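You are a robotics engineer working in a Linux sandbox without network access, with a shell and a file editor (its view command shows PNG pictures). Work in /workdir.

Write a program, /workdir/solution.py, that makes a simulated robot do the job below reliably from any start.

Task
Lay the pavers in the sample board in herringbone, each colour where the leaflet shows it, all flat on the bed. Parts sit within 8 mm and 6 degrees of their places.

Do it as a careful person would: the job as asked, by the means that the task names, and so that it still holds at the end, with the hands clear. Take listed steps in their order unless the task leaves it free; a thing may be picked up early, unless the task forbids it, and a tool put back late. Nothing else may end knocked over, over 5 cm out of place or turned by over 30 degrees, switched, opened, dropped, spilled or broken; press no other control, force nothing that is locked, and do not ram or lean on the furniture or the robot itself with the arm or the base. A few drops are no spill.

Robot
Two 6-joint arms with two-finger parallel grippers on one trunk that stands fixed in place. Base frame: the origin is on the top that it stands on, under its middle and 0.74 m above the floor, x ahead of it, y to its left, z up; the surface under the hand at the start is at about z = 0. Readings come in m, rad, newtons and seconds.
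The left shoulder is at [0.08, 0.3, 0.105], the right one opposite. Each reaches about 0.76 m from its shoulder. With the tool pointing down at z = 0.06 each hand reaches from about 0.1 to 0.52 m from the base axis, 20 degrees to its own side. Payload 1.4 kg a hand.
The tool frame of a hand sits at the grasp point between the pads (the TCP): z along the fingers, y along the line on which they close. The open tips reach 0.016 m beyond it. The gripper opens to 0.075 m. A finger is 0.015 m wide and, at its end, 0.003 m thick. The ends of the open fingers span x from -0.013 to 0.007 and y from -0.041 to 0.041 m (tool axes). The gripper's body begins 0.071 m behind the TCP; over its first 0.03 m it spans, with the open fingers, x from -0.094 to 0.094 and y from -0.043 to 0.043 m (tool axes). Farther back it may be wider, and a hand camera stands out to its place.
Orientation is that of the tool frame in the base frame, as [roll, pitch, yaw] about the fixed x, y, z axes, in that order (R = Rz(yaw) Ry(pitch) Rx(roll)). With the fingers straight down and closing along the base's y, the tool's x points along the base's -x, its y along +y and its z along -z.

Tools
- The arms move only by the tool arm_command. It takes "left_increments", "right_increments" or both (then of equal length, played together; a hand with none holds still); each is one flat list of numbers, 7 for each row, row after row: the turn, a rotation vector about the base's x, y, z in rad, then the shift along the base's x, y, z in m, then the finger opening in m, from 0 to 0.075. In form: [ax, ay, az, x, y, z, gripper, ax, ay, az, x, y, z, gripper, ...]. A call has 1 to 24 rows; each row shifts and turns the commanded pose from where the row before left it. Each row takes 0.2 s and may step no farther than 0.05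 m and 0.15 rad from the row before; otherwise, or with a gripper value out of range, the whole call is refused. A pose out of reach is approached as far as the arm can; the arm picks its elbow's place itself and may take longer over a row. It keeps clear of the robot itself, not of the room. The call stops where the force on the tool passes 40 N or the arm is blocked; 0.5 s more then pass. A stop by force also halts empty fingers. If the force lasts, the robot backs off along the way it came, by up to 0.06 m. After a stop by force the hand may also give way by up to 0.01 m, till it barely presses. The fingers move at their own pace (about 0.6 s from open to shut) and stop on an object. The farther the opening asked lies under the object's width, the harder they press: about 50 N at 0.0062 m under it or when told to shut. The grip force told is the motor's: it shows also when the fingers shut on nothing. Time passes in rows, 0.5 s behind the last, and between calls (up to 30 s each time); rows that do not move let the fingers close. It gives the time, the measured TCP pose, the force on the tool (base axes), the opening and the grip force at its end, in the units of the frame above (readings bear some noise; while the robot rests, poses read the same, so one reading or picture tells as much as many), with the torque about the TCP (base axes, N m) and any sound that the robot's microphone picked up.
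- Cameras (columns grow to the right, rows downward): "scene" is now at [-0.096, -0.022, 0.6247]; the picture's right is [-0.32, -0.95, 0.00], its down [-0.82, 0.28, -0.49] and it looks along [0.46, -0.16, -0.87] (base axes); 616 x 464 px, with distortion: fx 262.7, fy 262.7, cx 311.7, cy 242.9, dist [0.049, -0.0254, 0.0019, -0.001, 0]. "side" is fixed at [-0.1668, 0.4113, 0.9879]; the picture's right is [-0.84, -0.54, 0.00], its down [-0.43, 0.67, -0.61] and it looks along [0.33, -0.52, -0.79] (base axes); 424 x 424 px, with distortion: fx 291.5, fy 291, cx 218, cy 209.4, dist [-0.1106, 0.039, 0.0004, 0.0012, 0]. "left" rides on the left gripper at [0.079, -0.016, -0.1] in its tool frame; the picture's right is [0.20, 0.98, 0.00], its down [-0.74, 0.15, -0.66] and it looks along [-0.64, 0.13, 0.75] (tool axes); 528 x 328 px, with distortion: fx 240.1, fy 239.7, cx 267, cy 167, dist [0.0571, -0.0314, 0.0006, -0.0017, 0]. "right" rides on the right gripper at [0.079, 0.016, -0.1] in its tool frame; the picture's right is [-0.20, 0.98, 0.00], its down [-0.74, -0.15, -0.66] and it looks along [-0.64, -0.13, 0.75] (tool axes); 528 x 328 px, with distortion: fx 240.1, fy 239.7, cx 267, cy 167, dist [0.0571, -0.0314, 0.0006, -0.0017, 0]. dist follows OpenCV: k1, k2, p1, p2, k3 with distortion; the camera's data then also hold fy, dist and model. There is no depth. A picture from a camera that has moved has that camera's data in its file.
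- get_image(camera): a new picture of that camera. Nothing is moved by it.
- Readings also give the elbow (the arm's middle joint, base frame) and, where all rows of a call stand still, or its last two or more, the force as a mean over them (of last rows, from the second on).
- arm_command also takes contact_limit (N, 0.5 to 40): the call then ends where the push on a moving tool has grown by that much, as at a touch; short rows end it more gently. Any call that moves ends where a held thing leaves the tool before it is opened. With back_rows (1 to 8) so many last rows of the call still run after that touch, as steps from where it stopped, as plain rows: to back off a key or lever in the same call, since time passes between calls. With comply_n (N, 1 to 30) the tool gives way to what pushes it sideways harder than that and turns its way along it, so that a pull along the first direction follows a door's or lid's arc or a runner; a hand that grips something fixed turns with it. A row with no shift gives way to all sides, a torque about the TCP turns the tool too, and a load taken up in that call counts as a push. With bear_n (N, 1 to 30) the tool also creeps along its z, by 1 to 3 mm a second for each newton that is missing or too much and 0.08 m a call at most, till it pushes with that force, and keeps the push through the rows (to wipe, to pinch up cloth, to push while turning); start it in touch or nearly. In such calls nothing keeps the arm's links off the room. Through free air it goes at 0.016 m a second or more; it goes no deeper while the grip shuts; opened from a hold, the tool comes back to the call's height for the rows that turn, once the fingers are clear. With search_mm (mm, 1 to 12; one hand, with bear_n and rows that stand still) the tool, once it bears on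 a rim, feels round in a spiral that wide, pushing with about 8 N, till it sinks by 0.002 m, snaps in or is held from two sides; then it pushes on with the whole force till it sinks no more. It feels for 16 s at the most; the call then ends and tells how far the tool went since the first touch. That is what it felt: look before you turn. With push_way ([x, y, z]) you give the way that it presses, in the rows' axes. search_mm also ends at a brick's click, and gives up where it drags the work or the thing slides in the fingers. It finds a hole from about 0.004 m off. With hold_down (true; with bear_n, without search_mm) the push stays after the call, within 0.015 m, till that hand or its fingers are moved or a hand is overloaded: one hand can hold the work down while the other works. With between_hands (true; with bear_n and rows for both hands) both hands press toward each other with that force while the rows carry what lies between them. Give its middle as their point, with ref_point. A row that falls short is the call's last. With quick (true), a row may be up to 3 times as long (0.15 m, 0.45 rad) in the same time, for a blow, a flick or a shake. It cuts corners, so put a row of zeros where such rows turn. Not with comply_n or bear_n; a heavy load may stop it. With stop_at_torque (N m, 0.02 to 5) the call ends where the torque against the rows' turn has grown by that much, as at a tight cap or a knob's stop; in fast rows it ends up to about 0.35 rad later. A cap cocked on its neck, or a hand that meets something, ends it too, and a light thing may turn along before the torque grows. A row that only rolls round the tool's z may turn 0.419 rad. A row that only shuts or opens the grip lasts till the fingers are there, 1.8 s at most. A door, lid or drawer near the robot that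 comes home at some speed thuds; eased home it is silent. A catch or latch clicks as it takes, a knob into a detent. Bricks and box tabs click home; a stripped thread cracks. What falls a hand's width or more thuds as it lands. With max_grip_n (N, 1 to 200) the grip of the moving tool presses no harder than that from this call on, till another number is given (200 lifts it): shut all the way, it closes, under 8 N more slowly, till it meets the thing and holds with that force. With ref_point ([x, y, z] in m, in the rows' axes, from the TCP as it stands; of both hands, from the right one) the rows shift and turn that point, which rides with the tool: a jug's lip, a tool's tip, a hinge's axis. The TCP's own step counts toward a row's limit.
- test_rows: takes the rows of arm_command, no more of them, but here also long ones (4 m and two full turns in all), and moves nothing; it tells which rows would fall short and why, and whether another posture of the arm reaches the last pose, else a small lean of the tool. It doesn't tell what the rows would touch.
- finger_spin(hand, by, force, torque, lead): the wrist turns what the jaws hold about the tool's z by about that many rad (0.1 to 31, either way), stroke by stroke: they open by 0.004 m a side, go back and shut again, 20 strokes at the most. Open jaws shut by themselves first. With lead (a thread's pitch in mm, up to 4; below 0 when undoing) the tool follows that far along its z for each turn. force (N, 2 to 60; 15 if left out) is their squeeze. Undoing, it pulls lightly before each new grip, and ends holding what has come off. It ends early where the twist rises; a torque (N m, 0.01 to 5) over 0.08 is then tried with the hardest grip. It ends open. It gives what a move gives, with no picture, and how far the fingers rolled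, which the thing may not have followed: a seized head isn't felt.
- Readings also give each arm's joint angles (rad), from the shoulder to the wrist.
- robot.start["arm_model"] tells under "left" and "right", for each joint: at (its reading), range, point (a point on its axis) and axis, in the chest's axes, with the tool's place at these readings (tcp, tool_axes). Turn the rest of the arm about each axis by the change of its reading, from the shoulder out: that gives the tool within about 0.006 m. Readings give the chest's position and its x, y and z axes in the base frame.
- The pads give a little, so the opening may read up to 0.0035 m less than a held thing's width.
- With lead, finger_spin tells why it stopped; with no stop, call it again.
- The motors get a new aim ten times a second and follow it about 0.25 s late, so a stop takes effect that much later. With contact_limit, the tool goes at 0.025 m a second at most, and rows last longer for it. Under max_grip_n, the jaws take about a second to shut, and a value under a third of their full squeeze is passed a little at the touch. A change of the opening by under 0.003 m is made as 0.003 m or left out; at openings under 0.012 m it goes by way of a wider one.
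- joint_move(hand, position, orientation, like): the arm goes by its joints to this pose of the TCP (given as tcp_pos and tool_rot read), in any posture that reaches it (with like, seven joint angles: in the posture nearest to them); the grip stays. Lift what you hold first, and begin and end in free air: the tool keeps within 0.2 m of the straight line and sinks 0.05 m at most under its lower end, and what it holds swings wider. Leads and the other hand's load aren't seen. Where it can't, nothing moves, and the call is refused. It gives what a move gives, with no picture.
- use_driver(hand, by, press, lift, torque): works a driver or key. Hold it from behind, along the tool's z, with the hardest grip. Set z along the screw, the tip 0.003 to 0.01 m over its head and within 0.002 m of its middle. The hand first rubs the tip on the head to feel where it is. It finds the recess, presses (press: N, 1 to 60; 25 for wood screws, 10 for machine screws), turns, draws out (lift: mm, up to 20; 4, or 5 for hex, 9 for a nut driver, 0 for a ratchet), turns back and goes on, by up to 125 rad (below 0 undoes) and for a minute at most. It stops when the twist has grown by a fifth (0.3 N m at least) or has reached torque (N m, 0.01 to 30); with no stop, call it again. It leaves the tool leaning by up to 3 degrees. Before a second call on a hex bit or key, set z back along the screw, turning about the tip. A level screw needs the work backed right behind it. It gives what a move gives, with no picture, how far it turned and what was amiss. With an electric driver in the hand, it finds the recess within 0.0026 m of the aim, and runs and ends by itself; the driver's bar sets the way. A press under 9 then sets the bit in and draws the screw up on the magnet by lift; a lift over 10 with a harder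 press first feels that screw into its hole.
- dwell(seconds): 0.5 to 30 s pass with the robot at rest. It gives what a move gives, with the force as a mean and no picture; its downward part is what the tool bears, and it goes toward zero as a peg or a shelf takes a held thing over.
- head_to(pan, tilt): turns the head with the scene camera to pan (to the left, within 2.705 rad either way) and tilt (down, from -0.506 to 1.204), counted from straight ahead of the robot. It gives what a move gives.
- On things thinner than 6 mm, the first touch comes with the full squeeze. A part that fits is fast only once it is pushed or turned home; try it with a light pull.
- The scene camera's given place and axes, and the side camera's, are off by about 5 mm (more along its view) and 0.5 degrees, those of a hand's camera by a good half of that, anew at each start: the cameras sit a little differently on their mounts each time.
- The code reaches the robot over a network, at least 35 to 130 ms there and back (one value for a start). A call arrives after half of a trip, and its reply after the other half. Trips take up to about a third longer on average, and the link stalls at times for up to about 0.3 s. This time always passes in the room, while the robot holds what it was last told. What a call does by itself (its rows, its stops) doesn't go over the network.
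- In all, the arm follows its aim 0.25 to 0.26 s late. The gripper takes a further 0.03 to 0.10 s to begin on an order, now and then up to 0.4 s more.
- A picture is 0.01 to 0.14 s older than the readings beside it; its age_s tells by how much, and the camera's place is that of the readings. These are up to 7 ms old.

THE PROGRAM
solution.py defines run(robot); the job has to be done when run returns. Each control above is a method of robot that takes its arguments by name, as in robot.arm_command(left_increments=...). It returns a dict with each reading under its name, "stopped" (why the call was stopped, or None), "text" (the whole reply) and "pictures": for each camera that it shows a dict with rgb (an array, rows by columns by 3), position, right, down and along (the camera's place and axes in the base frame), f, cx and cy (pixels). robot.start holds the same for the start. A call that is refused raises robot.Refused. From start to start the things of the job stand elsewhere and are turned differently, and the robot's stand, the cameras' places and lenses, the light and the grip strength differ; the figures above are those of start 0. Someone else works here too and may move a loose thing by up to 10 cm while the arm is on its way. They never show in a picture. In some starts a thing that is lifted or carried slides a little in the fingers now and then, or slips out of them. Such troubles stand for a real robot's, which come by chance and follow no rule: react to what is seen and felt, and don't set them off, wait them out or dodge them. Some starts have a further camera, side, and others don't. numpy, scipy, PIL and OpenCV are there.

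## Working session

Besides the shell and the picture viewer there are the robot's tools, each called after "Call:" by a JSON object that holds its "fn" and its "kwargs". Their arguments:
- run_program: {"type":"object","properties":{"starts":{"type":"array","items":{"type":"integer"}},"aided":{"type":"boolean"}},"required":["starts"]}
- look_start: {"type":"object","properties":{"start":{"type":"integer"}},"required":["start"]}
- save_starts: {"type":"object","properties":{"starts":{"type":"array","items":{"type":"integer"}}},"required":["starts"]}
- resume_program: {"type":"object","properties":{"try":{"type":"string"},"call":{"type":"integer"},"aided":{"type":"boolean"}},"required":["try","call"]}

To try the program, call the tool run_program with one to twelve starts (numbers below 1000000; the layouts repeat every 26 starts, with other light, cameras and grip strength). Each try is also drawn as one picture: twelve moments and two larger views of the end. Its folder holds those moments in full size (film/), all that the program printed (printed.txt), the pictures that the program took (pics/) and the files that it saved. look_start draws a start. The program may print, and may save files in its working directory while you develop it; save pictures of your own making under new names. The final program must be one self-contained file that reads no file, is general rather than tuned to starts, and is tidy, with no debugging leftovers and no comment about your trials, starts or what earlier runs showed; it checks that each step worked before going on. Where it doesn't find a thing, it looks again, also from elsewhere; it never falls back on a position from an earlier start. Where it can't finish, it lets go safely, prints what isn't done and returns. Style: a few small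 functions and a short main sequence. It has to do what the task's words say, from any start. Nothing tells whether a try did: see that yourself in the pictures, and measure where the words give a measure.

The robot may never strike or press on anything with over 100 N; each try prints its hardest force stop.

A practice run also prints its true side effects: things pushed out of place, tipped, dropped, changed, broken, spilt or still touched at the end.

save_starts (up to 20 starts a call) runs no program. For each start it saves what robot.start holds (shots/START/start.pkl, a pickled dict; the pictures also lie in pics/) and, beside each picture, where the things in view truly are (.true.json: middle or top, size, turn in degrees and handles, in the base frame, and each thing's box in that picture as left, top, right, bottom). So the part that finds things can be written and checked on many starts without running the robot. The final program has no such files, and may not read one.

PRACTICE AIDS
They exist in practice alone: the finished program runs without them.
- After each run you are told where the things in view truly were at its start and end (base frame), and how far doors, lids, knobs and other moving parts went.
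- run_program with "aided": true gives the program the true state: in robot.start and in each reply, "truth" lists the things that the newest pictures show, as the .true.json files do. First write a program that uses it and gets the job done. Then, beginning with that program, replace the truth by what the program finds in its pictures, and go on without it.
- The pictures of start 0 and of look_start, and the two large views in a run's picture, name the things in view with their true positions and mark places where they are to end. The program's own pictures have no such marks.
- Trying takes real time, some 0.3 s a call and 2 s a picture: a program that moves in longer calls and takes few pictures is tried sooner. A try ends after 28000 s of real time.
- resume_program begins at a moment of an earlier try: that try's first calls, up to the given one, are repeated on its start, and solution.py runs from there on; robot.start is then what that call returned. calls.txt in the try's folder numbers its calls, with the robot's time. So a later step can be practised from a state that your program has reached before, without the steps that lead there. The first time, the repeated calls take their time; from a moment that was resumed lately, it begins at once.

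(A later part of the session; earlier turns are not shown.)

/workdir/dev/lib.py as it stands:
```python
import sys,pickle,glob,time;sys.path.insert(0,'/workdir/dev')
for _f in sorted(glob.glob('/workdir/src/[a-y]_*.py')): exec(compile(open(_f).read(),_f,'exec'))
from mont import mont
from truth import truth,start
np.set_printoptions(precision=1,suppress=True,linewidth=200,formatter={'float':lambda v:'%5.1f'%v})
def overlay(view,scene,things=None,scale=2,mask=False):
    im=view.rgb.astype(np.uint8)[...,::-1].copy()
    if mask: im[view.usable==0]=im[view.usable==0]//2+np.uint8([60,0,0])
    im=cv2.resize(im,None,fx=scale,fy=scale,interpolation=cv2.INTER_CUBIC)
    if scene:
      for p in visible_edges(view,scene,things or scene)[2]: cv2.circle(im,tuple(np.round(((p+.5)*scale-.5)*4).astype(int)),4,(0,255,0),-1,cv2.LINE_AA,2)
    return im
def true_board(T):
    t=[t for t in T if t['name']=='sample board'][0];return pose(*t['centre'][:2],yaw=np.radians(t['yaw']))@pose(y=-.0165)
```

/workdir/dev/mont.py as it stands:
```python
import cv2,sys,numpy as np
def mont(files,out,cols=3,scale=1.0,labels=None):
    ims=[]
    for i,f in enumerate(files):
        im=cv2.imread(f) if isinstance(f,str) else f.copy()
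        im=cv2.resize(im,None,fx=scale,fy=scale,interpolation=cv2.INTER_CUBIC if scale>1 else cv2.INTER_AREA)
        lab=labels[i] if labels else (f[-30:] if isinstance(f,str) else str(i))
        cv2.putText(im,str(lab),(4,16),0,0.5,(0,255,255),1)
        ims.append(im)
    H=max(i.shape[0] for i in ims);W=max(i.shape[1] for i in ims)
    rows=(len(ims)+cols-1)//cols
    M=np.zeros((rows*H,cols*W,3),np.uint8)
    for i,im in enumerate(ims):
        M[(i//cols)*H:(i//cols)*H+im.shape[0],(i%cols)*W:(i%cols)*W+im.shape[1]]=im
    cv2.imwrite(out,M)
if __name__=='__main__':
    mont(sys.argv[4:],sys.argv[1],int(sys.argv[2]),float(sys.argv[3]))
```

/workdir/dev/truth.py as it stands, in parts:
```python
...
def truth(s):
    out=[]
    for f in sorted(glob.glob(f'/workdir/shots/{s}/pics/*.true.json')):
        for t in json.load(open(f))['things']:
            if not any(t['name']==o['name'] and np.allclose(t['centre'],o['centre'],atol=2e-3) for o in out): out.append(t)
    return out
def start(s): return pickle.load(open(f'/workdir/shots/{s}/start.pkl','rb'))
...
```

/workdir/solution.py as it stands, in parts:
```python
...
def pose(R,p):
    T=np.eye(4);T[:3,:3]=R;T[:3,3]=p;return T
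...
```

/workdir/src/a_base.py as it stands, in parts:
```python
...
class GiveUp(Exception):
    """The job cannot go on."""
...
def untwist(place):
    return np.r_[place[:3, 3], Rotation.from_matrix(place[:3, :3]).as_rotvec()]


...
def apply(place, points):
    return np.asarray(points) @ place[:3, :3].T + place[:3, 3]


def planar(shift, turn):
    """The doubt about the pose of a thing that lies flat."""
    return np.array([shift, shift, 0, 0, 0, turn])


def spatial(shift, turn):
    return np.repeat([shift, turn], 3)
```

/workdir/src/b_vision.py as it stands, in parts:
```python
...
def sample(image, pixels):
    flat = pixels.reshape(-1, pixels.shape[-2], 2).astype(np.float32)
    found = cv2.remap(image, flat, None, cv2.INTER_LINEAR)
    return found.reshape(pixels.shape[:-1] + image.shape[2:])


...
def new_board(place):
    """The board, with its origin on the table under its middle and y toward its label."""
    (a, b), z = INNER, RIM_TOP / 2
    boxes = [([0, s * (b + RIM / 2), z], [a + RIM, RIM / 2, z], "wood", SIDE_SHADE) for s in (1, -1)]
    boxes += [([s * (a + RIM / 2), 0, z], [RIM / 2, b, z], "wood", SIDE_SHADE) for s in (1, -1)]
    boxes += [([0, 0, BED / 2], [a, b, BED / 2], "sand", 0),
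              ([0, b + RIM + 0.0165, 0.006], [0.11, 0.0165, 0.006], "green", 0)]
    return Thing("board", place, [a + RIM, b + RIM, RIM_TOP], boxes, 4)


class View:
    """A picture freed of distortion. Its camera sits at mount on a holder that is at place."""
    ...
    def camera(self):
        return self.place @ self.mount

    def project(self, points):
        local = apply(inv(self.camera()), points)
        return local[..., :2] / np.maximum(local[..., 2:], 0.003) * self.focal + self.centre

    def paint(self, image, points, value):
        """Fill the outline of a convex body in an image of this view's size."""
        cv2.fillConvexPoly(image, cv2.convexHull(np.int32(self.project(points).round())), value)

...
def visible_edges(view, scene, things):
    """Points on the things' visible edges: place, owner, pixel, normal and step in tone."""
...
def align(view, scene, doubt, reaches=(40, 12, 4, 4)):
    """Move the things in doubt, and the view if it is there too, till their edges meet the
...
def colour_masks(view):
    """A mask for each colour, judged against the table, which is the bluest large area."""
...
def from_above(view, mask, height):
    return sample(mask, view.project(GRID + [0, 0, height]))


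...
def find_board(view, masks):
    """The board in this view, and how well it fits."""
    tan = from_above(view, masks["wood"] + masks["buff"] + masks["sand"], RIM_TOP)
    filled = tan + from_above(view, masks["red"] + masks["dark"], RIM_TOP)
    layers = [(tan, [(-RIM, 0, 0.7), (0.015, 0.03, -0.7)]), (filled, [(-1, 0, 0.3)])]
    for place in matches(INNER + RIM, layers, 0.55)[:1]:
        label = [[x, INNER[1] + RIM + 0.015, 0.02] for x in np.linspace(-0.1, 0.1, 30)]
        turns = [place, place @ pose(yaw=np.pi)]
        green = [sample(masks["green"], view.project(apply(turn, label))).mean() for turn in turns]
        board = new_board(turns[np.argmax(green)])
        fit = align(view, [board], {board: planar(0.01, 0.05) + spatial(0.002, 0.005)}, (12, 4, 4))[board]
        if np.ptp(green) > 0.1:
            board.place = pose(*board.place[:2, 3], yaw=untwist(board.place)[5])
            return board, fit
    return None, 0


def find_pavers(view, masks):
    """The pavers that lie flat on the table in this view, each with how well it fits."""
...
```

View /tmp/a.png

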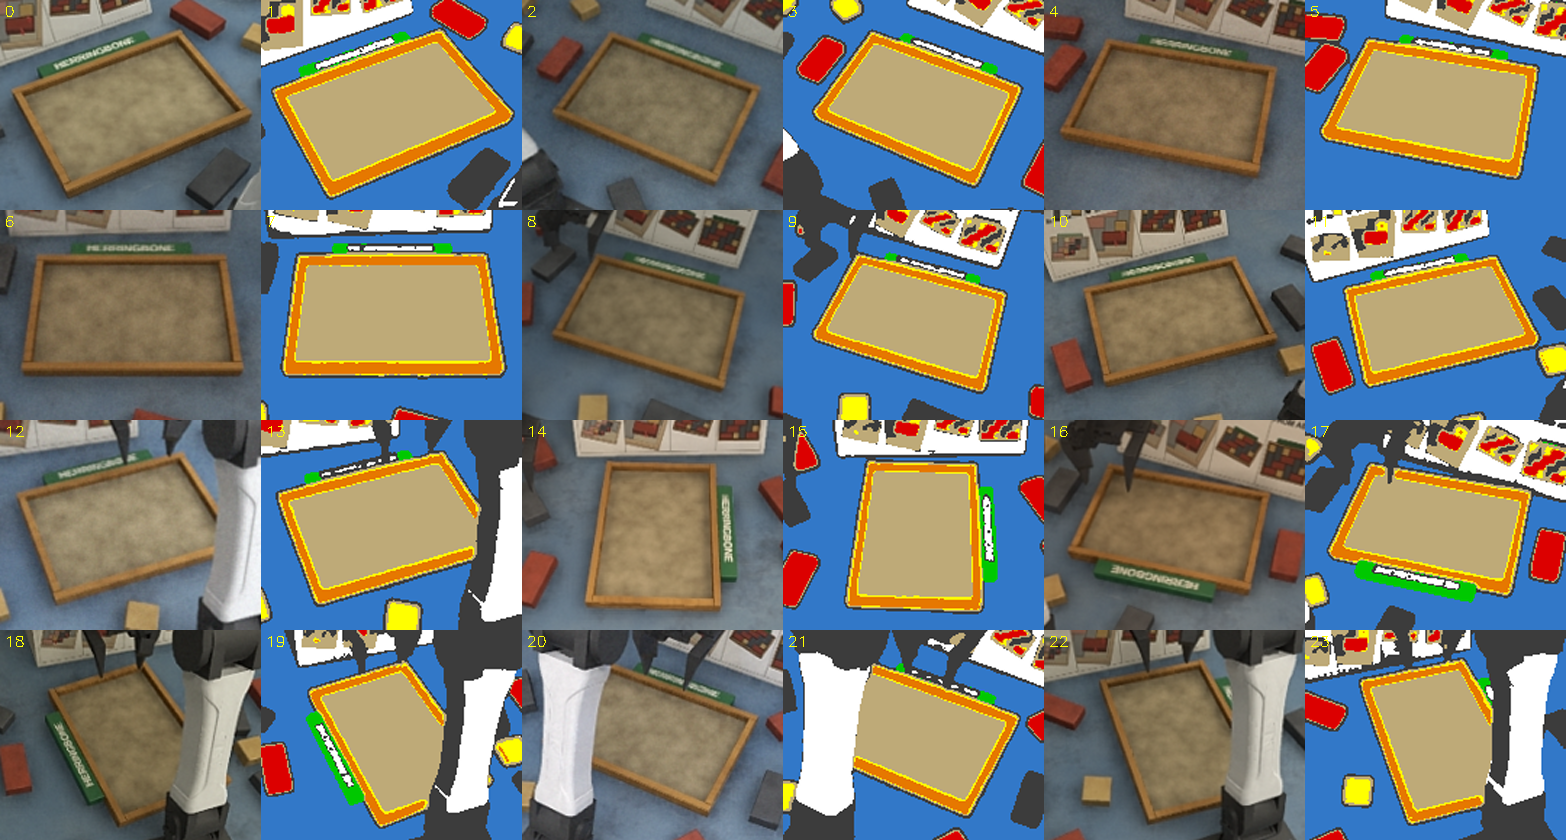

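```bash
cd /workdir && python - <<'EOF'
import re
p='src/b_vision.py';s=open(p).read()
s=s.replace("""        label = [[x, INNER[1] + RIM + 0.015, 0.02] for x in np.linspace(-0.1, 0.1, 30)]
""","""        label = np.mgrid[-0.11:0.11:0.004, 0.12:0.16:0.004, 0.016:0.017].reshape(3, -1).T
""").replace("np.ptp(green) > 0.1","np.ptp(green) > 0.03").replace("[0, b + RIM + 0.0165, 0.006], [0.11, 0.0165, 0.006]","[0, b + RIM + 0.0165, 0.01], [0.1, 0.0165, 0.01]")
open(p,'w').write(s)
EOF
cat > dev/u1.py <<'EOF'
exec(open('dev/lib.py').read())
E=[]
for s in range(int(sys.argv[1]),int(sys.argv[2])):
    d=start(s);v=View(d['pictures']['scene']);m=colour_masks(v);b,q=find_board(v,m);ps=[p for p,q in find_pavers(v,m) if q>.68];T=truth(s)
    tp=np.array([t['centre'][:2] for t in T if 'paver' in t['name']]);D=lambda:np.array([norm(tp-p.place[:2,3],axis=1).min() for p in ps])*1e3
    d0=D();th=ps+([b] if b else []);c0=v.place
    align(v,th,{v:spatial(.005,.01),**{t:planar(.05,.1) for t in th}},(4,4,4));d1=D()
    print(s,'%.2f'%q,b and (untwist(inv(true_board(T))@b.place)[[0,1,5]]*1e3),len(ps),'%.0f %.0f -> %.0f %.0f'%(d0.mean(),d0.max(),d1.mean(),d1.max()));E.append([d0.mean(),d0.max(),d1.mean(),d1.max()])
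print(np.mean(E,0),np.max(E,0))
EOF
python dev/u1.py 0 26 | tail -27
```

```text
0 0.87 [  3.1   4.4  12.8] 12 19 39 -> 7 15
1 0.87 [  0.0  -2.9   7.6] 12 6 11 -> 5 7
2 0.89 [  0.9   1.1   1.4] 12 4 6 -> 3 6
3 0.84 [  2.6   6.3  -0.5] 7 11 14 -> 7 10
4 0.86 [ -0.8   6.4   6.9] 10 7 15 -> 6 7
5 0.68 [  6.6  -6.9 -10.9] 11 4 6 -> 11 16
6 0.87 [ -2.8  -3.6   4.9] 9 6 8 -> 5 8
7 0.87 [  8.9   4.6 -11.4] 11 15 18 -> 10 12
8 0.91 [ -2.8  -0.8   1.0] 11 7 11 -> 4 6
9 0.91 [  4.8  -4.3  -2.6] 10 7 10 -> 6 12
10 0.91 [  8.1   1.5  -9.6] 12 14 21 -> 10 13
11 0.90 [  5.6   0.9  -0.6] 12 10 15 -> 7 10
12 0.90 [ -4.8   3.7   0.2] 12 11 14 -> 7 9
13 0.63 [ -3.5  -0.2   7.4] 12 9 16 -> 3 4
14 0.90 [  1.7  -0.8   8.6] 10 6 8 -> 3 6
15 0.90 [  1.0   6.9  -7.7] 9 7 8 -> 8 10
16 0.91 [  1.6  -2.3  -0.3] 12 6 8 -> 3 7
17 0.89 [ -7.2   2.4   0.5] 14 12 14 -> 8 10
18 0.89 [  2.4  -2.9  -0.1] 11 9 16 -> 4 6
19 0.87 [ -0.0   0.1  -2.6] 9 1 2 -> 2 3
20 0.85 [  2.0   3.6 -10.6] 10 8 15 -> 4 5
21 0.90 [ -5.5   4.2   5.5] 12 5 7 -> 8 10
22 0.88 [ -1.1   3.0   3.8] 11 5 7 -> 4 5
23 0.91 [  2.2  -3.6 -14.2] 12 4 7 -> 4 8
24 0.66 [ -6.4   5.8 -11.7] 13 9 13 -> 10 14
25 0.76 [ -8.5   7.4  12.1] 10 16 21 -> 11 14
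[  8.4  12.7   6.2   8.9] [ 18.5  38.5  11.3  15.9]
```

```bash
cd /workdir/src && cat > c_arm.py <<'EOF'
# ---------------------------------------------------------------- the arms

UPPER_ARM, FOREARM, FOREARM_BEND, NECK, SHOULDER = 0.264, 0.2522, 0.2402, 0.074, (0.02, 0.105)
DOWN = pose(pitch=np.pi)
WRIST_TO_TOOL = DOWN @ pose(0.044, 0, 0.1663)
LOWEST = np.array([-2.4, -1.0, 0.36, -1.52, -1.5, -2.04])
HIGHEST = np.array([2.4, 2.0, 2.95, 1.52, 1.5, 2.04])
FRICTION = np.array([5, 15, 9, 6, 8, 9]) * 1e-3  # how far each joint trails its command
BIAS_DOUBT = np.repeat([0.035, 0.012], [6, 3])  # errors of the joints' readings and of the foot
PARKED = np.array([0, -0.5, 1.7, 0.6, 0, 0])
OPEN, TRAVEL_HEIGHT = 0.075, 0.095

# A finger in the tool frame, y counted from its pad: its lowest point, the tip's outline as the
# hand camera sees it, and its hull. BAR is the gripper's body.
TIP = np.array([-2, 0, 15.5]) * 1e-3
TIP_OUTLINE = np.array([(8.3, 5.3, -14), (8.2, 1.8, 12.2), (8.2, -0.6, 12.2), (-3.5, -0.8, 14.5),
                        (-14, -0.8, 0)]) * 1e-3
FINGER = np.array([(9, 3, 14), (9, -2, 14), (-4, -2, 16), (-45, -2, -50), (9, 26, -52), (9, 26, -90),
                   (9, 0, -90)]) * 1e-3
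BAR = np.array([(x, y, z) for x, z in ((5, -58), (30, -100)) for y in (-60, 60)]) * 1e-3


def tool_at(joints):
    """The tool's pose in the frame of the arm's foot."""
    yaw, shoulder, elbow, wrist, side, roll = joints
    fore, tilt = shoulder + elbow - FOREARM_BEND, shoulder + elbow + wrist - np.pi
    links, angles = np.array([UPPER_ARM, FOREARM, -NECK]), np.array([shoulder, fore, tilt])
    out, up = SHOULDER[0] + links @ np.sin(angles), SHOULDER[1] + links @ np.cos(angles)
    return pose(yaw=yaw) @ pose(out, 0, up, side, tilt) @ pose(yaw=roll) @ WRIST_TO_TOOL


def joints_at(tool):
    """The inverse of tool_at, also for arrays of poses. Out of reach, the elbow is straight."""
    x, y, z = np.moveaxis((tool @ inv(WRIST_TO_TOOL))[..., :3, :], (-2, -1), (0, 1))
    yaw = np.arctan2(y[3], x[3])
    x, y = x * np.cos(yaw) + y * np.sin(yaw), y * np.cos(yaw) - x * np.sin(yaw)
    tilt = np.arctan2(x[2], z[2])
    out, up = x[3] + NECK * np.sin(tilt) - SHOULDER[0], z[3] + NECK * np.cos(tilt) - SHOULDER[1]
    cosine = (out ** 2 + up ** 2 - UPPER_ARM ** 2 - FOREARM ** 2) / (2 * UPPER_ARM * FOREARM)
    bend = np.arccos(np.clip(cosine, -1, 1))
    shoulder = np.arctan2(out, up) - np.arctan2(FOREARM * np.sin(bend), UPPER_ARM + FOREARM * np.cos(bend))
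    elbow = bend + FOREARM_BEND
    return np.stack([yaw, shoulder, elbow, tilt + np.pi - shoulder - elbow,
                     -np.arcsin(np.clip(y[2], -1, 1)), np.arctan2(y[0], y[1])], -1)


def row_between(a, b):
    """The turn and shift of an arm_command row that leads from one tool pose to another."""
    return np.r_[untwist(b @ inv(a))[3:], b[:3, 3] - a[:3, 3]]


def both_fingers(points, opening):
    return [(points + [0, opening / 2, 0]) * [1, side, 1] for side in (-1, 1)]


def fingertip_shift(view, opening):
    """How far the fingertips lie from where the view, placed at the origin, has them; or None."""
    grey, shifts = view.rgb.mean(2), np.mgrid[-12:12.1:0.5, -12:12.1:0.5].reshape(2, -1).T
    effects, found = [], []
    for side, outline in zip((-1, 1), both_fingers(TIP_OUTLINE, opening)):
        corners, pixels, outward = view.project(outline), [], []
        for a, b in zip(corners, corners[1:]):
            count = max(int(norm(b - a) / 1.5), 2)
            pixels += list(a + np.outer(np.arange(count) + 0.5, b - a) / count)
            outward += [(b - a)[::-1] * [-side, side] / norm(b - a)] * count
        pixels = pixels + shifts[:, None]
        contrast = np.tanh((sample(grey, pixels + outward) - sample(grey, pixels - outward)) / 25).mean(1)
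        if contrast.max() < 0.35:
            return None
        found += list(np.average(shifts, 0, np.maximum(contrast - 0.9 * contrast.max(), 0)))
        effects += list((view.project(outline[1] + np.eye(3) * 1e-3) - corners[1]).T * 1e3)
    shift = np.linalg.lstsq(effects, found, rcond=None)[0]
    return shift if norm(effects @ shift - found) < 2 else None


class Arm:
    """An arm with its hand camera. It learns from its pictures where its tool truly is."""

    def __init__(self, robot, side):
        self.robot, self.side = robot, side
        self.foot = pose(*np.add(robot.start["arm_model"][side]["point"][0], robot.start["chest position"])[:2])
        self.read(robot.start)
        self.command, self.heading, self.grip = self.joints, np.zeros(6), OPEN
        self.bias, self.certainty = np.zeros(9), np.diag(BIAS_DOUBT ** -2)
        self.fix = None  # what the last picture showed beyond the bias, good till the next long move
        self.mount = inv(self.foot @ tool_at(self.joints)) @ View(robot.start["pictures"][side]).place
        self.tip_shifts = []
        self.held, self.hold = None, None  # the paver in the fingers and its pose in the tool frame

    def read(self, reply):
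        tool = pose(*reply[self.side + "_tcp_pos"], *reply[self.side + "_tool_rot"])
        self.joints, self.opening = joints_at(inv(self.foot) @ tool), reply[self.side + "_opening"]

    def model(self, bias):
        return pose(*bias[6:]) @ self.foot @ tool_at(self.joints + bias[:6])

    def place(self):
        return self.model(self.bias) if self.fix is None else self.model(self.bias) @ self.fix

    def joints_for(self, place):
        place = place if self.fix is None else place @ inv(self.fix)
        return joints_at(inv(pose(*self.bias[6:]) @ self.foot) @ place) - self.bias[:6]

    def play(self, commands):
        """Send joint commands as rows. False if the arm was stopped or fell short."""
        tools = [tool_at(joints) for joints in [self.command, *commands]]
        rows = [[*row_between(a, b), self.grip] for a, b in zip(tools, tools[1:])]
        for first in range(0, len(rows), 24):
            reply = self.robot.arm_command(**{self.side + "_increments": np.ravel(rows[first:first + 24]).tolist()})
            self.read(reply)
            if reply["stopped"] or any("out of reach" in key for key in reply):
                self.command, self.heading = self.joints, np.zeros(6)
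                return False
        self.command = commands[-1]
        return True

    def move(self, *goals, pace=0.03):
        """Go through joint angles at so many m a row, leading each joint by its sag and friction."""
        sag = self.command - self.joints - FRICTION * self.heading
        start, commands = self.joints, []
        for goal in goals:
            self.heading = np.where(abs(goal - start) > 0.003, np.sign(goal - start), self.heading)
            tools = [tool_at(joints) for joints in np.linspace(start, goal, 9)]
            rows = np.array([row_between(a, b) for a, b in zip(tools, tools[1:])])
            count = 8 * max(norm(rows[:, :3], axis=1).max() / 4, norm(rows[:, 3:], axis=1).max()) / pace
            commands += list(np.linspace(start, goal, int(count) + 2) + sag + FRICTION * self.heading)
            start = goal
        return self.play(np.clip(commands + commands[-1:], LOWEST, HIGHEST))

    def go(self, place, pace=0.01):
        return self.move(self.joints_for(place), pace=pace)

    def drawn_in(self, place):
        """The pose near this one from which the arm can swing round over everything."""
        out = place[:2, 3] - self.foot[:2, 3]
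        return pose(*out * min(0.3 / norm(out) - 1, 0), max(TRAVEL_HEIGHT - place[2, 3], 0)) @ place

    def travel(self, place):
        """A long move from above one place to above another, drawn in on the way."""
        self.fix = None
        way = [self.joints_for(p) for p in (self.drawn_in(self.place()), self.drawn_in(place), place)]
        near = abs(way[-1][0] - self.joints[0]) < 0.3 and self.place()[2, 3] < 0.2
        return self.move(*way[2 * near:])

    def park(self, joints=PARKED):
        if abs(self.joints - joints).max() > 0.15:
            self.fix = None
            self.move(self.joints_for(self.drawn_in(self.place())), joints, pace=0.035)

    def set_grip(self, opening):
        self.grip = opening
        self.play([self.command])

    def lift(self, height):
        """Straight up; a second time, since the sag changes with the load."""
        goal = pose(z=height) @ self.place()
        self.go(goal)
        self.go(goal)

    def holding(self):
        return abs(self.opening - WIDTH) < 0.006

    def picture(self):
        """A view from the hand camera with the fingers masked."""
        view = View(self.robot.get_image(camera=self.side)["pictures"][self.side])
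        view.place, view.mount = np.eye(4), self.mount
        if self.opening > 0.07 and len(self.tip_shifts) < 9:
            shift = fingertip_shift(view, self.opening)
            self.tip_shifts += [] if shift is None else [shift]
        if self.tip_shifts:
            view.mount = pose(*-np.median(self.tip_shifts, 0)) @ self.mount
        for part in [*both_fingers(FINGER, self.opening), BAR]:
            view.paint(view.usable, part, 0)
        view.place = self.place()
        return view

    def sensitivity(self):
        """How the tool's pose changes with each part of the bias."""
        back = inv(self.model(self.bias))
        return np.array([untwist(back @ self.model(self.bias + step)) for step in np.eye(9) * 1e-4]).T / 1e-4

    def doubt(self):
        if self.fix is not None:
            return spatial(0.002, 0.008)
        effect = self.sensitivity()
        return np.sqrt(np.diag(effect @ inv(self.certainty) @ effect.T) + spatial(0.005, 0.015) ** 2)

    def learn(self, seen):
        """Take in that the tool was seen at this pose."""
        if self.fix is None:
            effect = self.sensitivity()
            weighted = effect.T / spatial(0.004, 0.012) ** 2
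            self.certainty = 0.9 * self.certainty + 0.1 * np.diag(BIAS_DOUBT ** -2) + weighted @ effect
            self.bias = self.bias + inv(self.certainty) @ weighted @ untwist(inv(self.place()) @ seen)
        self.fix = inv(self.model(self.bias)) @ seen


EOF
cat > d_world.py <<'EOF'
# ---------------------------------------------------------------- what stands where

HEAD_PANS, HEAD_TILT = (0.8, 0, -0.8), 1.05
STRETCHED = np.array([0, 0.3, 0.65, 0.8, 0, 0])


class World:
    """The robot, and all that it knows of the table."""

    def __init__(self, robot):
        self.robot = robot
        self.arms = [Arm(robot, side) for side in ("left", "right")]
        self.board, self.laid, self.loose = None, [], []
        self.clear = np.zeros(GRID.shape[:2], bool)  # where nothing tall stands
        self.blocked = None  # how deep each cell lies in what is not clear

    def scene(self):
        return [self.board, *self.laid, *self.loose]


def gap(things, points):
    """The least distance, seen from above, from each point to the things; below 0 inside one."""
    return np.min([(abs(apply(inv(thing.place), points) - middle) - size)[..., :2].max(-1)
                   for thing in things for middle, size, _, _ in thing.boxes], 0)


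def head_views(world):
    """Pictures of the whole table, with the arms in two postures so that they hide nothing."""
    for posture in (STRETCHED, PARKED):
        for arm in world.arms:
            arm.park(posture)
        for pan in HEAD_PANS[::1 if posture is PARKED else -1]:
            world.robot.head_to(pan=pan, tilt=HEAD_TILT)
            world.robot.dwell(seconds=0.5)
            yield View(world.robot.get_image(camera="scene")["pictures"]["scene"])


def survey(world):
    """Find the board, the loose pavers and the free part of the table afresh."""
    boards, pavers = [], []
    for view in head_views(world):
        masks = colour_masks(view)
        found = [(thing, fit) for thing, fit in [find_board(view, masks), *find_pavers(view, masks)] if fit > 0.68]
        things = [thing for thing, _ in found]
        if things:
            align(view, things, {view: spatial(0.005, 0.01), **dict.fromkeys(things, planar(0.05, 0.1))}, (4, 4, 4))
        for thing, fit in found:
            (boards if thing.kind == "board" else pavers).append((fit, thing))
            view.paint(masks["table"], apply(thing.place, CORNERS * (thing.half + 0.006)), 1)
        world.clear |= from_above(view, masks["table"], 0) > 0.5
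    if boards:
        board = max(boards, key=lambda pair: pair[0])[1]
        if world.board is None or norm(board.corners() - world.board.corners(), axis=1).max() > 0.025:
            for paver in world.laid:
                paver.place = board.place @ inv(world.board.place) @ paver.place
            world.board = board
    if world.board is None:
        raise GiveUp("the board is not to be seen")
    world.loose = []
    for _, paver in sorted(pavers, key=lambda pair: -pair[0]):
        if gap(world.scene(), paver.place[:3, 3]) > 0.005:
            world.loose.append(paver)
    world.clear |= gap([world.board], GRID) < 0.01
    world.blocked = np.float32(ndimage.distance_transform_edt(~world.clear) * CELL)


def blocked_depth(world, points):
    cells = ((points[..., :2] - GRID[0, 0, :2]) / CELL).round().astype(int).clip(0, np.subtract(GRID.shape[:2], 1))
    return world.blocked[cells[..., 0], cells[..., 1]]


EOF
cat > e_plan.py <<'EOF'
# ---------------------------------------------------------------- planning

GRIP_DEPTH, HOVER = 0.010, 0.045
LEANS = np.array([0, 0.15, 0.3, 0.45, 0.6, -0.15, -0.3])  # of the fingers, toward the hand camera
GRASPS = np.array([pose(z=THICK / 2 - GRIP_DEPTH) @ DOWN @ pose(pitch=lean) @ pose(*-TIP) for lean in LEANS])
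HAND = np.array([(x, y, -0.085) for x in (-0.095, -0.045, 0.03, 0.1) for y in (-0.045, 0.045)])
FINGER_ROOM = np.array([(x, y, 0) for x in (-0.015, 0.01) for y in (-0.042, -0.03, 0.03, 0.042)])


def turns(kind, place):
    """The poses in which a paver of this kind fills the same place."""
    return np.array([place @ pose(yaw=yaw) for yaw in np.arange(0, 6, np.pi / 2 if kind == "buff" else np.pi)])


def strain(world, arm, tools):
    """A cost for tool poses, near joint limits and tall things; infinite out of reach."""
    joints = np.array([arm.joints_for(pose(z=rise) @ tools) for rise in (0, HOVER)])
    margin = np.minimum(joints - LOWEST, HIGHEST - joints).min((0, -1))
    hand = HAND @ np.swapaxes(tools[..., :3, :3], -1, -2) + tools[..., None, :3, 3]
    cost = 3 * np.maximum(0.25 - margin, 0) + 15 * blocked_depth(world, hand).max(-1)
    return np.where(margin > 0.08, cost, np.inf)


def grasp_costs(world, kind, place, others=None):
    """For each arm, lean and turn: the cost of holding a paver at this place among others."""
    places = turns(kind, place)
    costs = np.array([strain(world, arm, places @ GRASPS[:, None]) for arm in world.arms]) + abs(LEANS)[:, None] / 2
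    if others:
        costs += [300 * max(0.004 - gap(others, apply(turn, FINGER_ROOM)).min(), 0) for turn in places]
    return costs


def best_carry(source, target):
    """From the grasp costs at two places: cost, arm, lean, turn at the source, turn at the target."""
    total = source.min(2) + target.min(2)
    arm, lean = np.unravel_index(total.argmin(), total.shape)
    return total[arm, lean], arm, lean, source[arm, lean].argmin(), target[arm, lean].argmin()


def free_spots(world, paver, others):
    """Places on the table with room for this paver and the fingers."""
    room = np.array([(x, y, 0) for x in np.linspace(-1, 1, 7) for y in np.linspace(-1, 1, 5)]) * [
        paver.half[0] + 0.015, 0.055, 0]
    spots = np.array([pose(x, y, THICK / 2, yaw=yaw) for x in np.arange(0.1, 0.56, 0.03)
                      for y in np.arange(-0.6, 0.61, 0.03) for yaw in np.arange(0, 3, np.pi / 4)])
    points = room @ np.swapaxes(spots[:, :3, :3], 1, 2) + spots[:, None, :3, 3]
    return spots[(gap(others, points).min(1) > 0.005) & (blocked_depth(world, points).max(1) < 0.005)]


def plan_carry(world, kind, slot):
    """The cheapest way to bring a paver of this kind to the slot, or else nearer to it.
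    Gives the arm, the paver, its turned pose, the grasp, the goal and whether that is the slot."""
    at_slot, options = grasp_costs(world, kind, slot), []
    sources = {paver: grasp_costs(world, kind, paver.place, [t for t in world.scene() if t is not paver])
               for paver in world.loose if paver.kind == kind}
    for paver, at_source in sources.items():
        options.append((*best_carry(at_source, at_slot), paver, slot))
    if sources and min(option[0] for option in options) > at_slot.min() + 1:
        paver = min(sources, key=lambda p: sources[p].min())
        others = [t for t in world.scene() if t is not paver]
        for spot in free_spots(world, paver, others) if sources[paver].min() < np.inf else []:
            at_spot = grasp_costs(world, kind, spot)
            cost, *first = best_carry(sources[paver], at_spot)
            options.append((cost + best_carry(at_spot, at_slot)[0] + 0.8, *first, paver, spot))
    cost, arm, lean, turn, goal_turn, paver, goal = min(options, key=lambda o: o[0], default=[np.inf] * 7)
    if cost == np.inf:
        return None
    paver.place = turns(kind, paver.place)[turn]
    return world.arms[arm], paver, GRASPS[lean], turns(kind, goal)[goal_turn], goal is slot


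def slot_of(step):
    """A step's place in the board's frame."""
    kind, column, row, right, up = step
    return pose((column - 2.5) * PITCH + right / 1000, (1.5 - row) * PITCH + up / 1000, BED + THICK / 2,
                yaw=np.pi / 2 * (kind == "dark"))


def within(world, paver, slot, walls, joint):
    """The slot shifted to keep a joint from these walls, or midway where there is no room for it."""
    middle, half = slot[:2, 3], abs(slot[:2, :3]) @ paver.half
    low, high = np.full(2, -np.inf), np.full(2, np.inf)
    for wall in walls:
        corners = apply(inv(world.board.place), wall)[:, :2]
        before, after = middle - half - corners.max(0), corners.min(0) - middle - half
        apart = np.maximum(before, after)
        axis = apart.argmax()
        if before[axis] > after[axis]:
            low[axis] = max(low[axis], -before[axis])
        else:
            high[axis] = min(high[axis], after[axis])
    joint = np.minimum(joint, (high - low) / 2)
    return pose(*np.clip(0, low + joint, high - joint)) @ slot


def way_in(world, paver, slot):
    """Where the paver enters between its neighbours and where it is let go, in the board's frame."""
    pavers = [laid.corners() for laid in world.laid]
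    rim = [apply(world.board.place, middle + CORNERS * size) for middle, size, _, _ in world.board.boxes[:4]]
    final = within(world, paver, slot, pavers + rim, 0.0008)
    return within(world, paver, final, pavers, 0.0035), final


EOF
cat > f_steps.py <<'EOF'
# ---------------------------------------------------------------- picking and laying

GOOD_FIT = 0.55
HOLD_DOUBT = np.array([0.003, 0.0003, 0.003, 0.005, 0.05, 0.003])  # it can only slide along the pads


def look(world, arm, doubt):
    """Steer by a picture: find the held paver in the hand, and the hand among the things in doubt."""
    view, scene = arm.picture(), world.scene()
    if arm.held:
        arm.held.place = view.place @ arm.hold
        if align(view, scene + [arm.held], {arm.held: HOLD_DOUBT}, (20, 4, 4))[arm.held] > 0.3:
            arm.hold = inv(view.place) @ arm.held.place
        view.paint(view.usable, arm.held.corners(), 0)
    before = {thing: thing.place for thing in doubt}
    fits = align(view, scene, {view: arm.doubt(), **doubt}, (48, 12, 4, 4) if arm.fix is None else (16, 4, 4))
    if np.median(list(fits.values())) < GOOD_FIT * (1 if len(doubt) == 1 else 0.7):
        for thing, place in before.items():
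            thing.place = place
        return None
    arm.learn(view.place)
    return fits


def look_at_board(world, arm, extra=None):
    doubt = {world.board: np.zeros(6), **dict.fromkeys(world.laid, planar(0.0004, 0.004))}
    return look(world, arm, {**doubt, **(extra or {})})


def miss(paver, goal):
    """How far the paver's corners are from those of the goal: sideways and in height."""
    offset = paver.corners() - apply(goal, CORNERS * paver.half)
    return abs(offset[:, :2]).max(), abs(offset[:, 2]).max()


def pick(world, arm, paver, grasp):
    """Grip the paver by its top edge and lift it. False if it is not there or does not come."""
    for other in world.arms:
        if other is not arm:
            other.park()
    arm.grip = OPEN
    arm.travel(pose(z=HOVER + 0.02) @ paver.place @ grasp)
    if not look(world, arm, {paver: planar(0.01, 0.06)}):
        return False
    for rise, near in ((0.022, 0.004), (0, 0.002)):
        for _ in range(3):
            arm.go(pose(z=rise) @ paver.place @ grasp, 0.008)
            if not look(world, arm, {paver: planar(0.001, 0.02)}):
                arm.lift(HOVER)
                return False
            error = untwist(inv(pose(z=rise) @ paver.place @ grasp) @ arm.place())
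            if (abs(error) < [0.004, 0.004, near, 0.04, 0.04, 0.06]).all():
                break
    arm.set_grip(0)
    along, _, depth, _, pitch, _ = untwist(inv(grasp) @ inv(inv(arm.place()) @ paver.place))
    arm.hold = inv(grasp @ pose(along, 0, depth, pitch=pitch))
    arm.lift(HOVER)
    if not arm.holding():
        arm.set_grip(OPEN)
        return False
    world.loose.remove(paver)
    view = arm.picture()
    paver.place = view.place @ arm.hold
    align(view, world.scene() + [paver], {paver: HOLD_DOUBT + spatial(0.001, 0.01)}, (20, 4, 4))
    arm.held, arm.hold = paver, inv(view.place) @ paver.place
    return True


def release(arm):
    """Let go of the paver and lift the hand clear."""
    arm.set_grip(WIDTH + 0.007)
    arm.held = None
    arm.lift(HOVER)
    arm.set_grip(OPEN)


def set_down(world, arm, spot):
    """Put the held paver on the table. False if it was lost or is not seen to lie there."""
    paver, tool = arm.held, spot @ inv(arm.hold)
    arm.travel(pose(z=HOVER) @ tool)
    for rise in (0.02, 0.005):
        arm.go(pose(z=rise) @ tool, 0.006)
    paver.place = spot
    world.loose.append(paver)
    release(arm)
    return bool(look(world, arm, {paver: planar(0.003, 0.04)}))


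def lower_to(world, arm, aim, bottom, pace):
    """Bring the held paver over the aim with its bottom at this height, as far as the fingertips
    stay above the laid pavers. Gives by how much it misses, or None if it is lost or not seen."""
    def goal():
        place = world.board.place @ aim
        place[2, 3] = bottom + THICK / 2
        tips = apply(place @ inv(arm.hold), both_fingers(TIP, WIDTH))
        return pose(z=max(LAID_TOP + 0.0015 - tips[:, 2].min(), 0)) @ place

    arm.go(goal() @ inv(arm.hold), pace)
    if not arm.holding() or not look_at_board(world, arm):
        return None
    arm.held.place = arm.place() @ arm.hold
    return miss(arm.held, goal())


def insert(world, arm, slot):
    """One try at lowering the held paver into its slot. True once it is in, None if it is lost."""
    for bottom, tries, near in ((0.014, 2, 0.002), (0.004, 5, 0.0008)):
        for _ in range(tries):
            error = lower_to(world, arm, way_in(world, arm.held, slot)[0], LAID_TOP + bottom, 0.003)
            if error is None:
                return None
            if error[0] < near and error[1] < 0.0025:
                break
    entry, final = way_in(world, arm.held, slot)
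    for aim, bottom, pace in ((entry, LAID_TOP - 0.005, 0.001), (final, RIM_TOP + 0.002, 0.001), (final, BED + 0.002, 0.001)):
        error = lower_to(world, arm, aim, bottom, pace)
        if error is None:
            return None
        if error[1] > 0.004:
            return False
    return True


def lay(world, arm, slot):
    """Lay the held paver in the slot, given in the board's frame. False if it was lost."""
    paver = arm.held
    arm.travel(pose(z=HOVER) @ world.board.place @ slot @ inv(arm.hold))
    if not arm.holding() or not look_at_board(world, arm):
        return False
    for _ in range(5):
        done = insert(world, arm, slot)
        if done is None:
            return False
        if done:
            break
        arm.lift(0.03)
    else:
        raise GiveUp("a paver does not go into its place")
    paver.place = pose(*paver.place[:2, 3], BED + THICK / 2, yaw=np.arctan2(paver.place[1, 0], paver.place[0, 0]))
    world.laid.append(paver)
    release(arm)
    look_at_board(world, arm, {paver: planar(0.0015, 0.02)})
    return True


def drag_nearer(world, kind):
    """Hook a fingertip behind a paver that is too far away to grip, and pull it in."""
    pairs = [(arm, paver) for arm in world.arms for paver in world.loose if paver.kind == kind]
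    arm, paver = min(pairs, key=lambda pair: norm(pair[1].place[:2, 3] - pair[0].foot[:2, 3]))
    raise GiveUp("drag")


def fill(world, step):
    """Bring a paver of the step's colour into the step's slot."""
    kind = step[0]
    for _ in range(10):
        plan = plan_carry(world, kind, world.board.place @ slot_of(step))
        if plan is None:
            if any(paver.kind == kind for paver in world.loose):
                drag_nearer(world, kind)
        else:
            arm, paver, grasp, goal, to_slot = plan
            if pick(world, arm, paver, grasp):
                if to_slot and lay(world, arm, inv(world.board.place) @ goal):
                    return
                if not to_slot and set_down(world, arm, goal):
                    continue
                if arm.held:
                    if arm.holding():
                        raise GiveUp("lost sight")
                    arm.held = None
                    arm.lift(0.03)
        survey(world)
    raise GiveUp(f"no {kind} paver could be brought to its place")


def run(robot):
    world = World(robot)
    try:
        survey(world)
        for step in PATTERN:
            fill(world, step)
    except GiveUp as reason:
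        print(f"Not done: {reason}; {len(world.laid)} of {len(PATTERN)} pavers are laid.")
    for arm in world.arms:
        arm.park()
EOF
cat > z_debug.py <<'EOF'


# ================= development harness (not part of the final program)
import pickle,time,os,sys,traceback
np.set_printoptions(precision=1,suppress=True,linewidth=200,formatter={'float':lambda v:'%5.1f'%v})
_L=[];_O=[];_S={'n':0,'clock':0,'truth':[],'pic':0};_ev=[]
def _log(*a):
    _O.append('%4d %6.1f '%(_S['n'],_S['clock'])+' '.join(str(x) for x in a))
def _say(*a): _log('!!',*a);_ev.append('%d:'%_S['n']+' '.join(str(x) for x in a))
class _R:
    def __init__(s,r): s.r=r;s.start=r.start;s.Refused=r.Refused;_L.append(('start',{},r.start))
    def __getattr__(s,n):
        def f(**k):
            o=getattr(s.r,n)(**k);_S['n']+=1;_S['clock']=o.get('clock',_S['clock'])
            if o.get('truth'): _S['truth']=o['truth']
            _L.append((n,k,{a:b for a,b in o.items() if a!='text'}))
            if o.get('stopped'): _say('STOPPED',o['stopped'][:90])
            for a in o:
                if 'reach' in a or 'short' in a or 'sound' in a or 'heard' in a: _say(a,str(o[a])[:80])
            return o
        return f
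def _ov(view,scene,things):
    im=view.rgb.astype(np.uint8)[...,::-1].copy();im[view.usable==0]=im[view.usable==0]//4*3+np.uint8([30,0,0])
    im=cv2.resize(im,None,fx=2,fy=2,interpolation=cv2.INTER_CUBIC)
    try:
        for p in visible_edges(view,scene,things)[2]: cv2.circle(im,tuple(np.round(((p+.5)*2-.5)*4).astype(int)),4,(0,255,0),-1,cv2.LINE_AA,2)
    except Exception: pass
    return im
def _u(T): e=untwist(T);return np.r_[e[:3]*1e3,np.degrees(e[3:])]
_align=align
def align(view,scene,doubt,*a,**k):
    import copy
    p0={m:m.place for m in doubt};idx={id(t):i for i,t in enumerate(scene)}
    r=_align(view,scene,doubt,*a,**k)
    if not np.allclose(view.mount,np.eye(4)):
        th=list(r);_log('  align','cam' if view in doubt else 'held',_u(inv(p0[view if view in doubt else th[0]])@(view if view in doubt else th[0]).place),' '.join('%.2f'%x for x in r.values()))
        cv2.imwrite('ov%04d%s.jpg'%(_S['n'],'c' if view in doubt else 'h'),_ov(view,scene,th),[1,80])
        _A.append(dict(n=_S['n'],mount=view.mount,place=p0.get(view,view.place),after=view.place,usable=np.packbits(view.usable),scene=[(t.kind,p0.get(t,t.place),doubt.get(t),t.place) for t in scene],cam=doubt.get(view),args=a))
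    return r
_A=[]
def _wrap(name,pre=None,post=None,owner=None):
    g=globals();f=getattr(owner,name,None) if owner else g.get(name)
    if f is None: return
    def w(*a,**k):
        if pre: pre(*a,**k)
        r=f(*a,**k)
        if post: post(r,*a,**k)
        return r
    setattr(owner,name,w) if owner else g.__setitem__(name,w)
def _desc(t): return '%s(%.3f,%.3f,%.3f,%.0f)'%(t.kind,*t.place[:3,3],np.degrees(np.arctan2(t.place[1,0],t.place[0,0])))
def _post_survey(r,w,*a,**k):
    _say('survey',len(w.loose),'+',len(w.laid));_log(*[_desc(t) for t in w.scene() if t not in w.laid]);cv2.imwrite('clear%04d.png'%_S['n'],np.uint8(w.clear*255)[::-1,::-1])
_wrap('survey',post=_post_survey)
_wrap('fill',pre=lambda w,s:_log('==== FILL',len(w.laid)+1,s))
def _pre_pick(w,arm,p,g,*a): _log('pick',arm.side,_desc(p),'lean %.2f'%np.arcsin(g[0,2]*-1),'q',np.degrees(arm.joints_for(p.place@g)))
_wrap('pick',pre=_pre_pick,post=lambda r,w,arm,*a:_log('picked hold',_u(inv(arm.hold)@pose(*TIP)@inv(DOWN)),'tips',np.median(arm.tip_shifts,0)*1e3 if arm.tip_shifts else None,'bias',np.degrees(arm.bias[:6]),arm.bias[6:]*1e3) if r else _say('pick failed'))
_wrap('set_down',post=lambda r,*a:_say('relay',r))
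_wrap('drag_nearer',pre=lambda *a:_say('drag'))
def _post_lower(r,w,arm,aim,bottom,*a,**k):
    if r is None: return _say('lower: lost',arm.opening)
    e=_u(inv(w.board.place)@arm.held.place@inv(aim)@pose(*aim[:3,3]));e[:2]-=aim[:2,3]*1e3;e[2]-=THICK/2*1e3
    _log('lower %.0f'%(bottom*1e3),'err',e,'miss %.1f %.1f'%(r[0]*1e3,r[1]*1e3),'lag',(arm.command-arm.joints)*1e3)
_wrap('lower_to',post=_post_lower)
_wrap('insert',post=lambda r,*a:None if r else _say('insert',r))
def _nom(i): k,c,r=PATTERN[i][:3];return slot_of((k,c,r,0,0))
def _laid(w):
    out=[]
    for i,p in enumerate(w.laid):
        M=inv(w.board.place)@p.place;d=(M[:2,3]-_nom(i)[:2,3])*1e3;y=(np.degrees(np.arctan2(M[1,0],M[0,0]))+45)%90-45;out.append('%.1f,%.1f,%.1f'%(*d,y))
    return ' | '.join(out)
_wrap('lay',post=lambda r,w,*a:_log('laid',r,_laid(w)))
_run=run
def run(robot):
    t0=time.process_time()
    try: _run(_R(robot))
    except Exception: _say('CRASH',traceback.format_exc()[-900:])
    finally:
        open('trace.txt','w').write('\n'.join(_O)+'\n')
        for n,k,o in _L[1:]:
            if 'pictures' in o: o['pictures']={c:dict(p) for c,p in o['pictures'].items()}
        pickle.dump(_L,open('log.pkl','wb'));pickle.dump(_A,open('align.pkl','wb'))
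        print('cpu %.0f;'%(time.process_time()-t0),'; '.join(_ev)[:1500])
EOF
cd .. && cat > dev/mk.sh <<'EOF'
#!/bin/bash
cd /workdir; cat src/[a-y]_*.py > solution.py; [ "$1" = clean ] || cat src/z_debug.py >> solution.py; python -m py_compile solution.py && wc -l solution.py
EOF
dev/mk.sh; cat > dev/u3.py <<'EOF'
exec(open('dev/lib.py').read())
class R: pass
ims=[]
for s in(11,9,23):
    L=pickle.load(open(f'runs/006_start{s}/log.pkl','rb'));r=R();r.start=L[0][2];w=World(r);w.board=new_board(true_board(truth(s)));arm=w.arms[1];k=0
    for n,kw,o in L[1:]:
        if n=='arm_command': arm.read(o)
        if n=='get_image' and k<14:
            k+=1;r.get_image=lambda camera:o;arm.fix=None;p0=arm.place();t0=time.time();f=look_at_board(w,arm);e=untwist(inv(p0)@arm.place())
            print(s,k,f and '%.2f'%f[w.board],e[:3]*1e3,np.degrees(e[3:]),'%.2fs'%(time.time()-t0))
            if k in(1,5): ims.append(overlay(arm.picture(),[w.board],scale=1,mask=True))
    print(np.degrees(arm.bias[:6]),arm.bias[6:]*1e3,np.median(arm.tip_shifts,0)*1e3,len(arm.tip_shifts))
mont(ims,'/tmp/a.png',3,1)
EOF
python dev/u3.py
```

```text
974 solution.py
11 1 0.73 [ -5.7   4.4  -0.7] [  3.0  -2.6   2.2] 0.09s
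11 2 0.85 [  0.7  -0.0  -2.3] [ -0.1   0.1   0.1] 0.06s
11 3 0.68 [  4.0 -10.5   1.7] [ -2.4  -0.8  -1.1] 0.07s
11 4 0.79 [  4.0   0.3  -1.0] [  0.1  -0.8   0.9] 0.07s
11 5 0.87 [  0.7  -8.0   0.2] [ -3.6  -0.1   0.0] 0.06s
11 6 0.88 [ -2.4   7.4   3.1] [  3.3  -0.2   1.3] 0.06s
11 7 0.79 [  1.7   5.6   0.1] [  1.6  -1.2   0.4] 0.09s
11 8 0.88 [-13.1   4.1  11.2] [  4.8   2.5   1.9] 0.06s
11 9 0.81 [  1.4   3.9  -4.3] [  1.0   0.6  -0.1] 0.07s
11 10 0.87 [  2.1  -5.1  -1.7] [ -1.7  -0.3  -0.1] 0.06s
11 11 0.69 [  1.9   3.4  -0.8] [  0.2  -1.5  -0.7] 0.07s
11 12 0.67 [ -1.8   5.9   0.2] [  0.8  -1.1  -0.1] 0.07s
11 13 0.69 [  3.2   3.5  13.8] [  0.6  -2.7   0.1] 0.08s
11 14 0.74 [ -1.4   2.3  -8.1] [ -0.8   0.3   0.4] 0.06s
[ -0.4   0.3  -1.0  -1.8   0.7  -2.4] [ -8.5  -2.2  -1.6] [  3.2   1.8  -1.0] 9
9 1 0.73 [-18.8  12.6   0.8] [  3.8  -4.5  -0.3] 0.07s
9 2 0.89 [  0.6  -1.2  -4.2] [ -0.4   0.4   0.3] 0.06s
9 3 0.80 [  2.5  -2.4   0.8] [  0.1  -0.3   0.4] 0.08s
9 4 0.85 [ -1.6   0.3  -3.9] [ -0.3  -0.1   0.4] 0.06s
9 5 0.85 [  0.7  -8.1   1.9] [ -3.8  -0.6  -0.4] 0.05s
9 6 0.89 [ -2.7   8.8   0.4] [  2.8   0.5   0.9] 0.06s
9 7 0.73 [  3.0   2.6   0.0] [  1.0  -1.1   0.1] 0.08s
9 8 0.88 [-13.8  -0.6  11.9] [  4.8   2.4   1.9] 0.06s
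9 9 0.82 [ -0.2   1.9  -3.2] [ -0.3   1.2  -0.0] 0.07s
9 10 0.88 [  1.4  -4.0  -2.2] [ -1.6   0.1  -0.4] 0.05s
9 11 0.82 [  3.6   2.9  -1.0] [  0.3  -1.4  -0.7] 0.06s
9 12 0.81 [ -0.7   5.4   0.6] [  0.3  -0.8  -0.2] 0.06s
9 13 0.78 [  4.5   5.0   4.0] [  0.4  -2.3  -0.1] 0.08s
9 14 0.74 [  2.0   5.1   1.4] [  0.9  -0.8   0.1] 0.06s
[  0.7   0.3  -2.4  -3.0   0.7  -1.3] [-20.1  -5.5  -6.1] [ -4.6  -2.9   1.4] 9
23 1 0.76 [ -4.2   4.3  -4.2] [  0.1  -2.8   4.4] 0.06s
23 2 0.85 [  3.6  -0.0  -0.8] [ -0.6  -1.5   0.0] 0.06s
23 3 0.80 [ -1.2  -2.7   1.5] [ -0.4   0.3   0.4] 0.07s
23 4 0.90 [ -4.0   0.9  -0.2] [ -1.3  -0.8   0.2] 0.06s
23 5 0.89 [  0.0  -0.5   0.4] [ -0.0   0.3   0.2] 0.05s
23 6 0.88 [ -0.6   1.0   1.2] [ -0.3  -0.2  -0.0] 0.06s
23 7 0.76 [  1.3  -0.1   0.2] [  0.6  -0.2   0.1] 0.07s
23 8 0.87 [  3.3   1.9  -5.6] [  0.1   0.2   0.1] 0.06s
23 9 0.89 [ -1.5   1.1   2.1] [ -0.3   0.2   0.0] 0.06s
23 10 0.91 [ -2.0   0.8  -0.4] [ -0.6  -0.1  -0.1] 0.05s
23 11 0.81 [  2.3   2.4   2.1] [  0.3   0.0  -0.2] 0.06s
23 12 0.78 [ -1.0   2.6   0.5] [  0.4   0.5   0.1] 0.06s
23 13 0.73 [  1.3  -0.8   1.8] [  0.3  -0.9   0.3] 0.09s
23 14 0.77 [  0.2  -1.2   0.2] [  0.3   0.1   0.0] 0.05s
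[ -0.8  -0.9  -1.0  -1.2   1.8  -3.6] [-10.8  -2.6  -4.5] [ -3.4   0.4   3.6] 9
```

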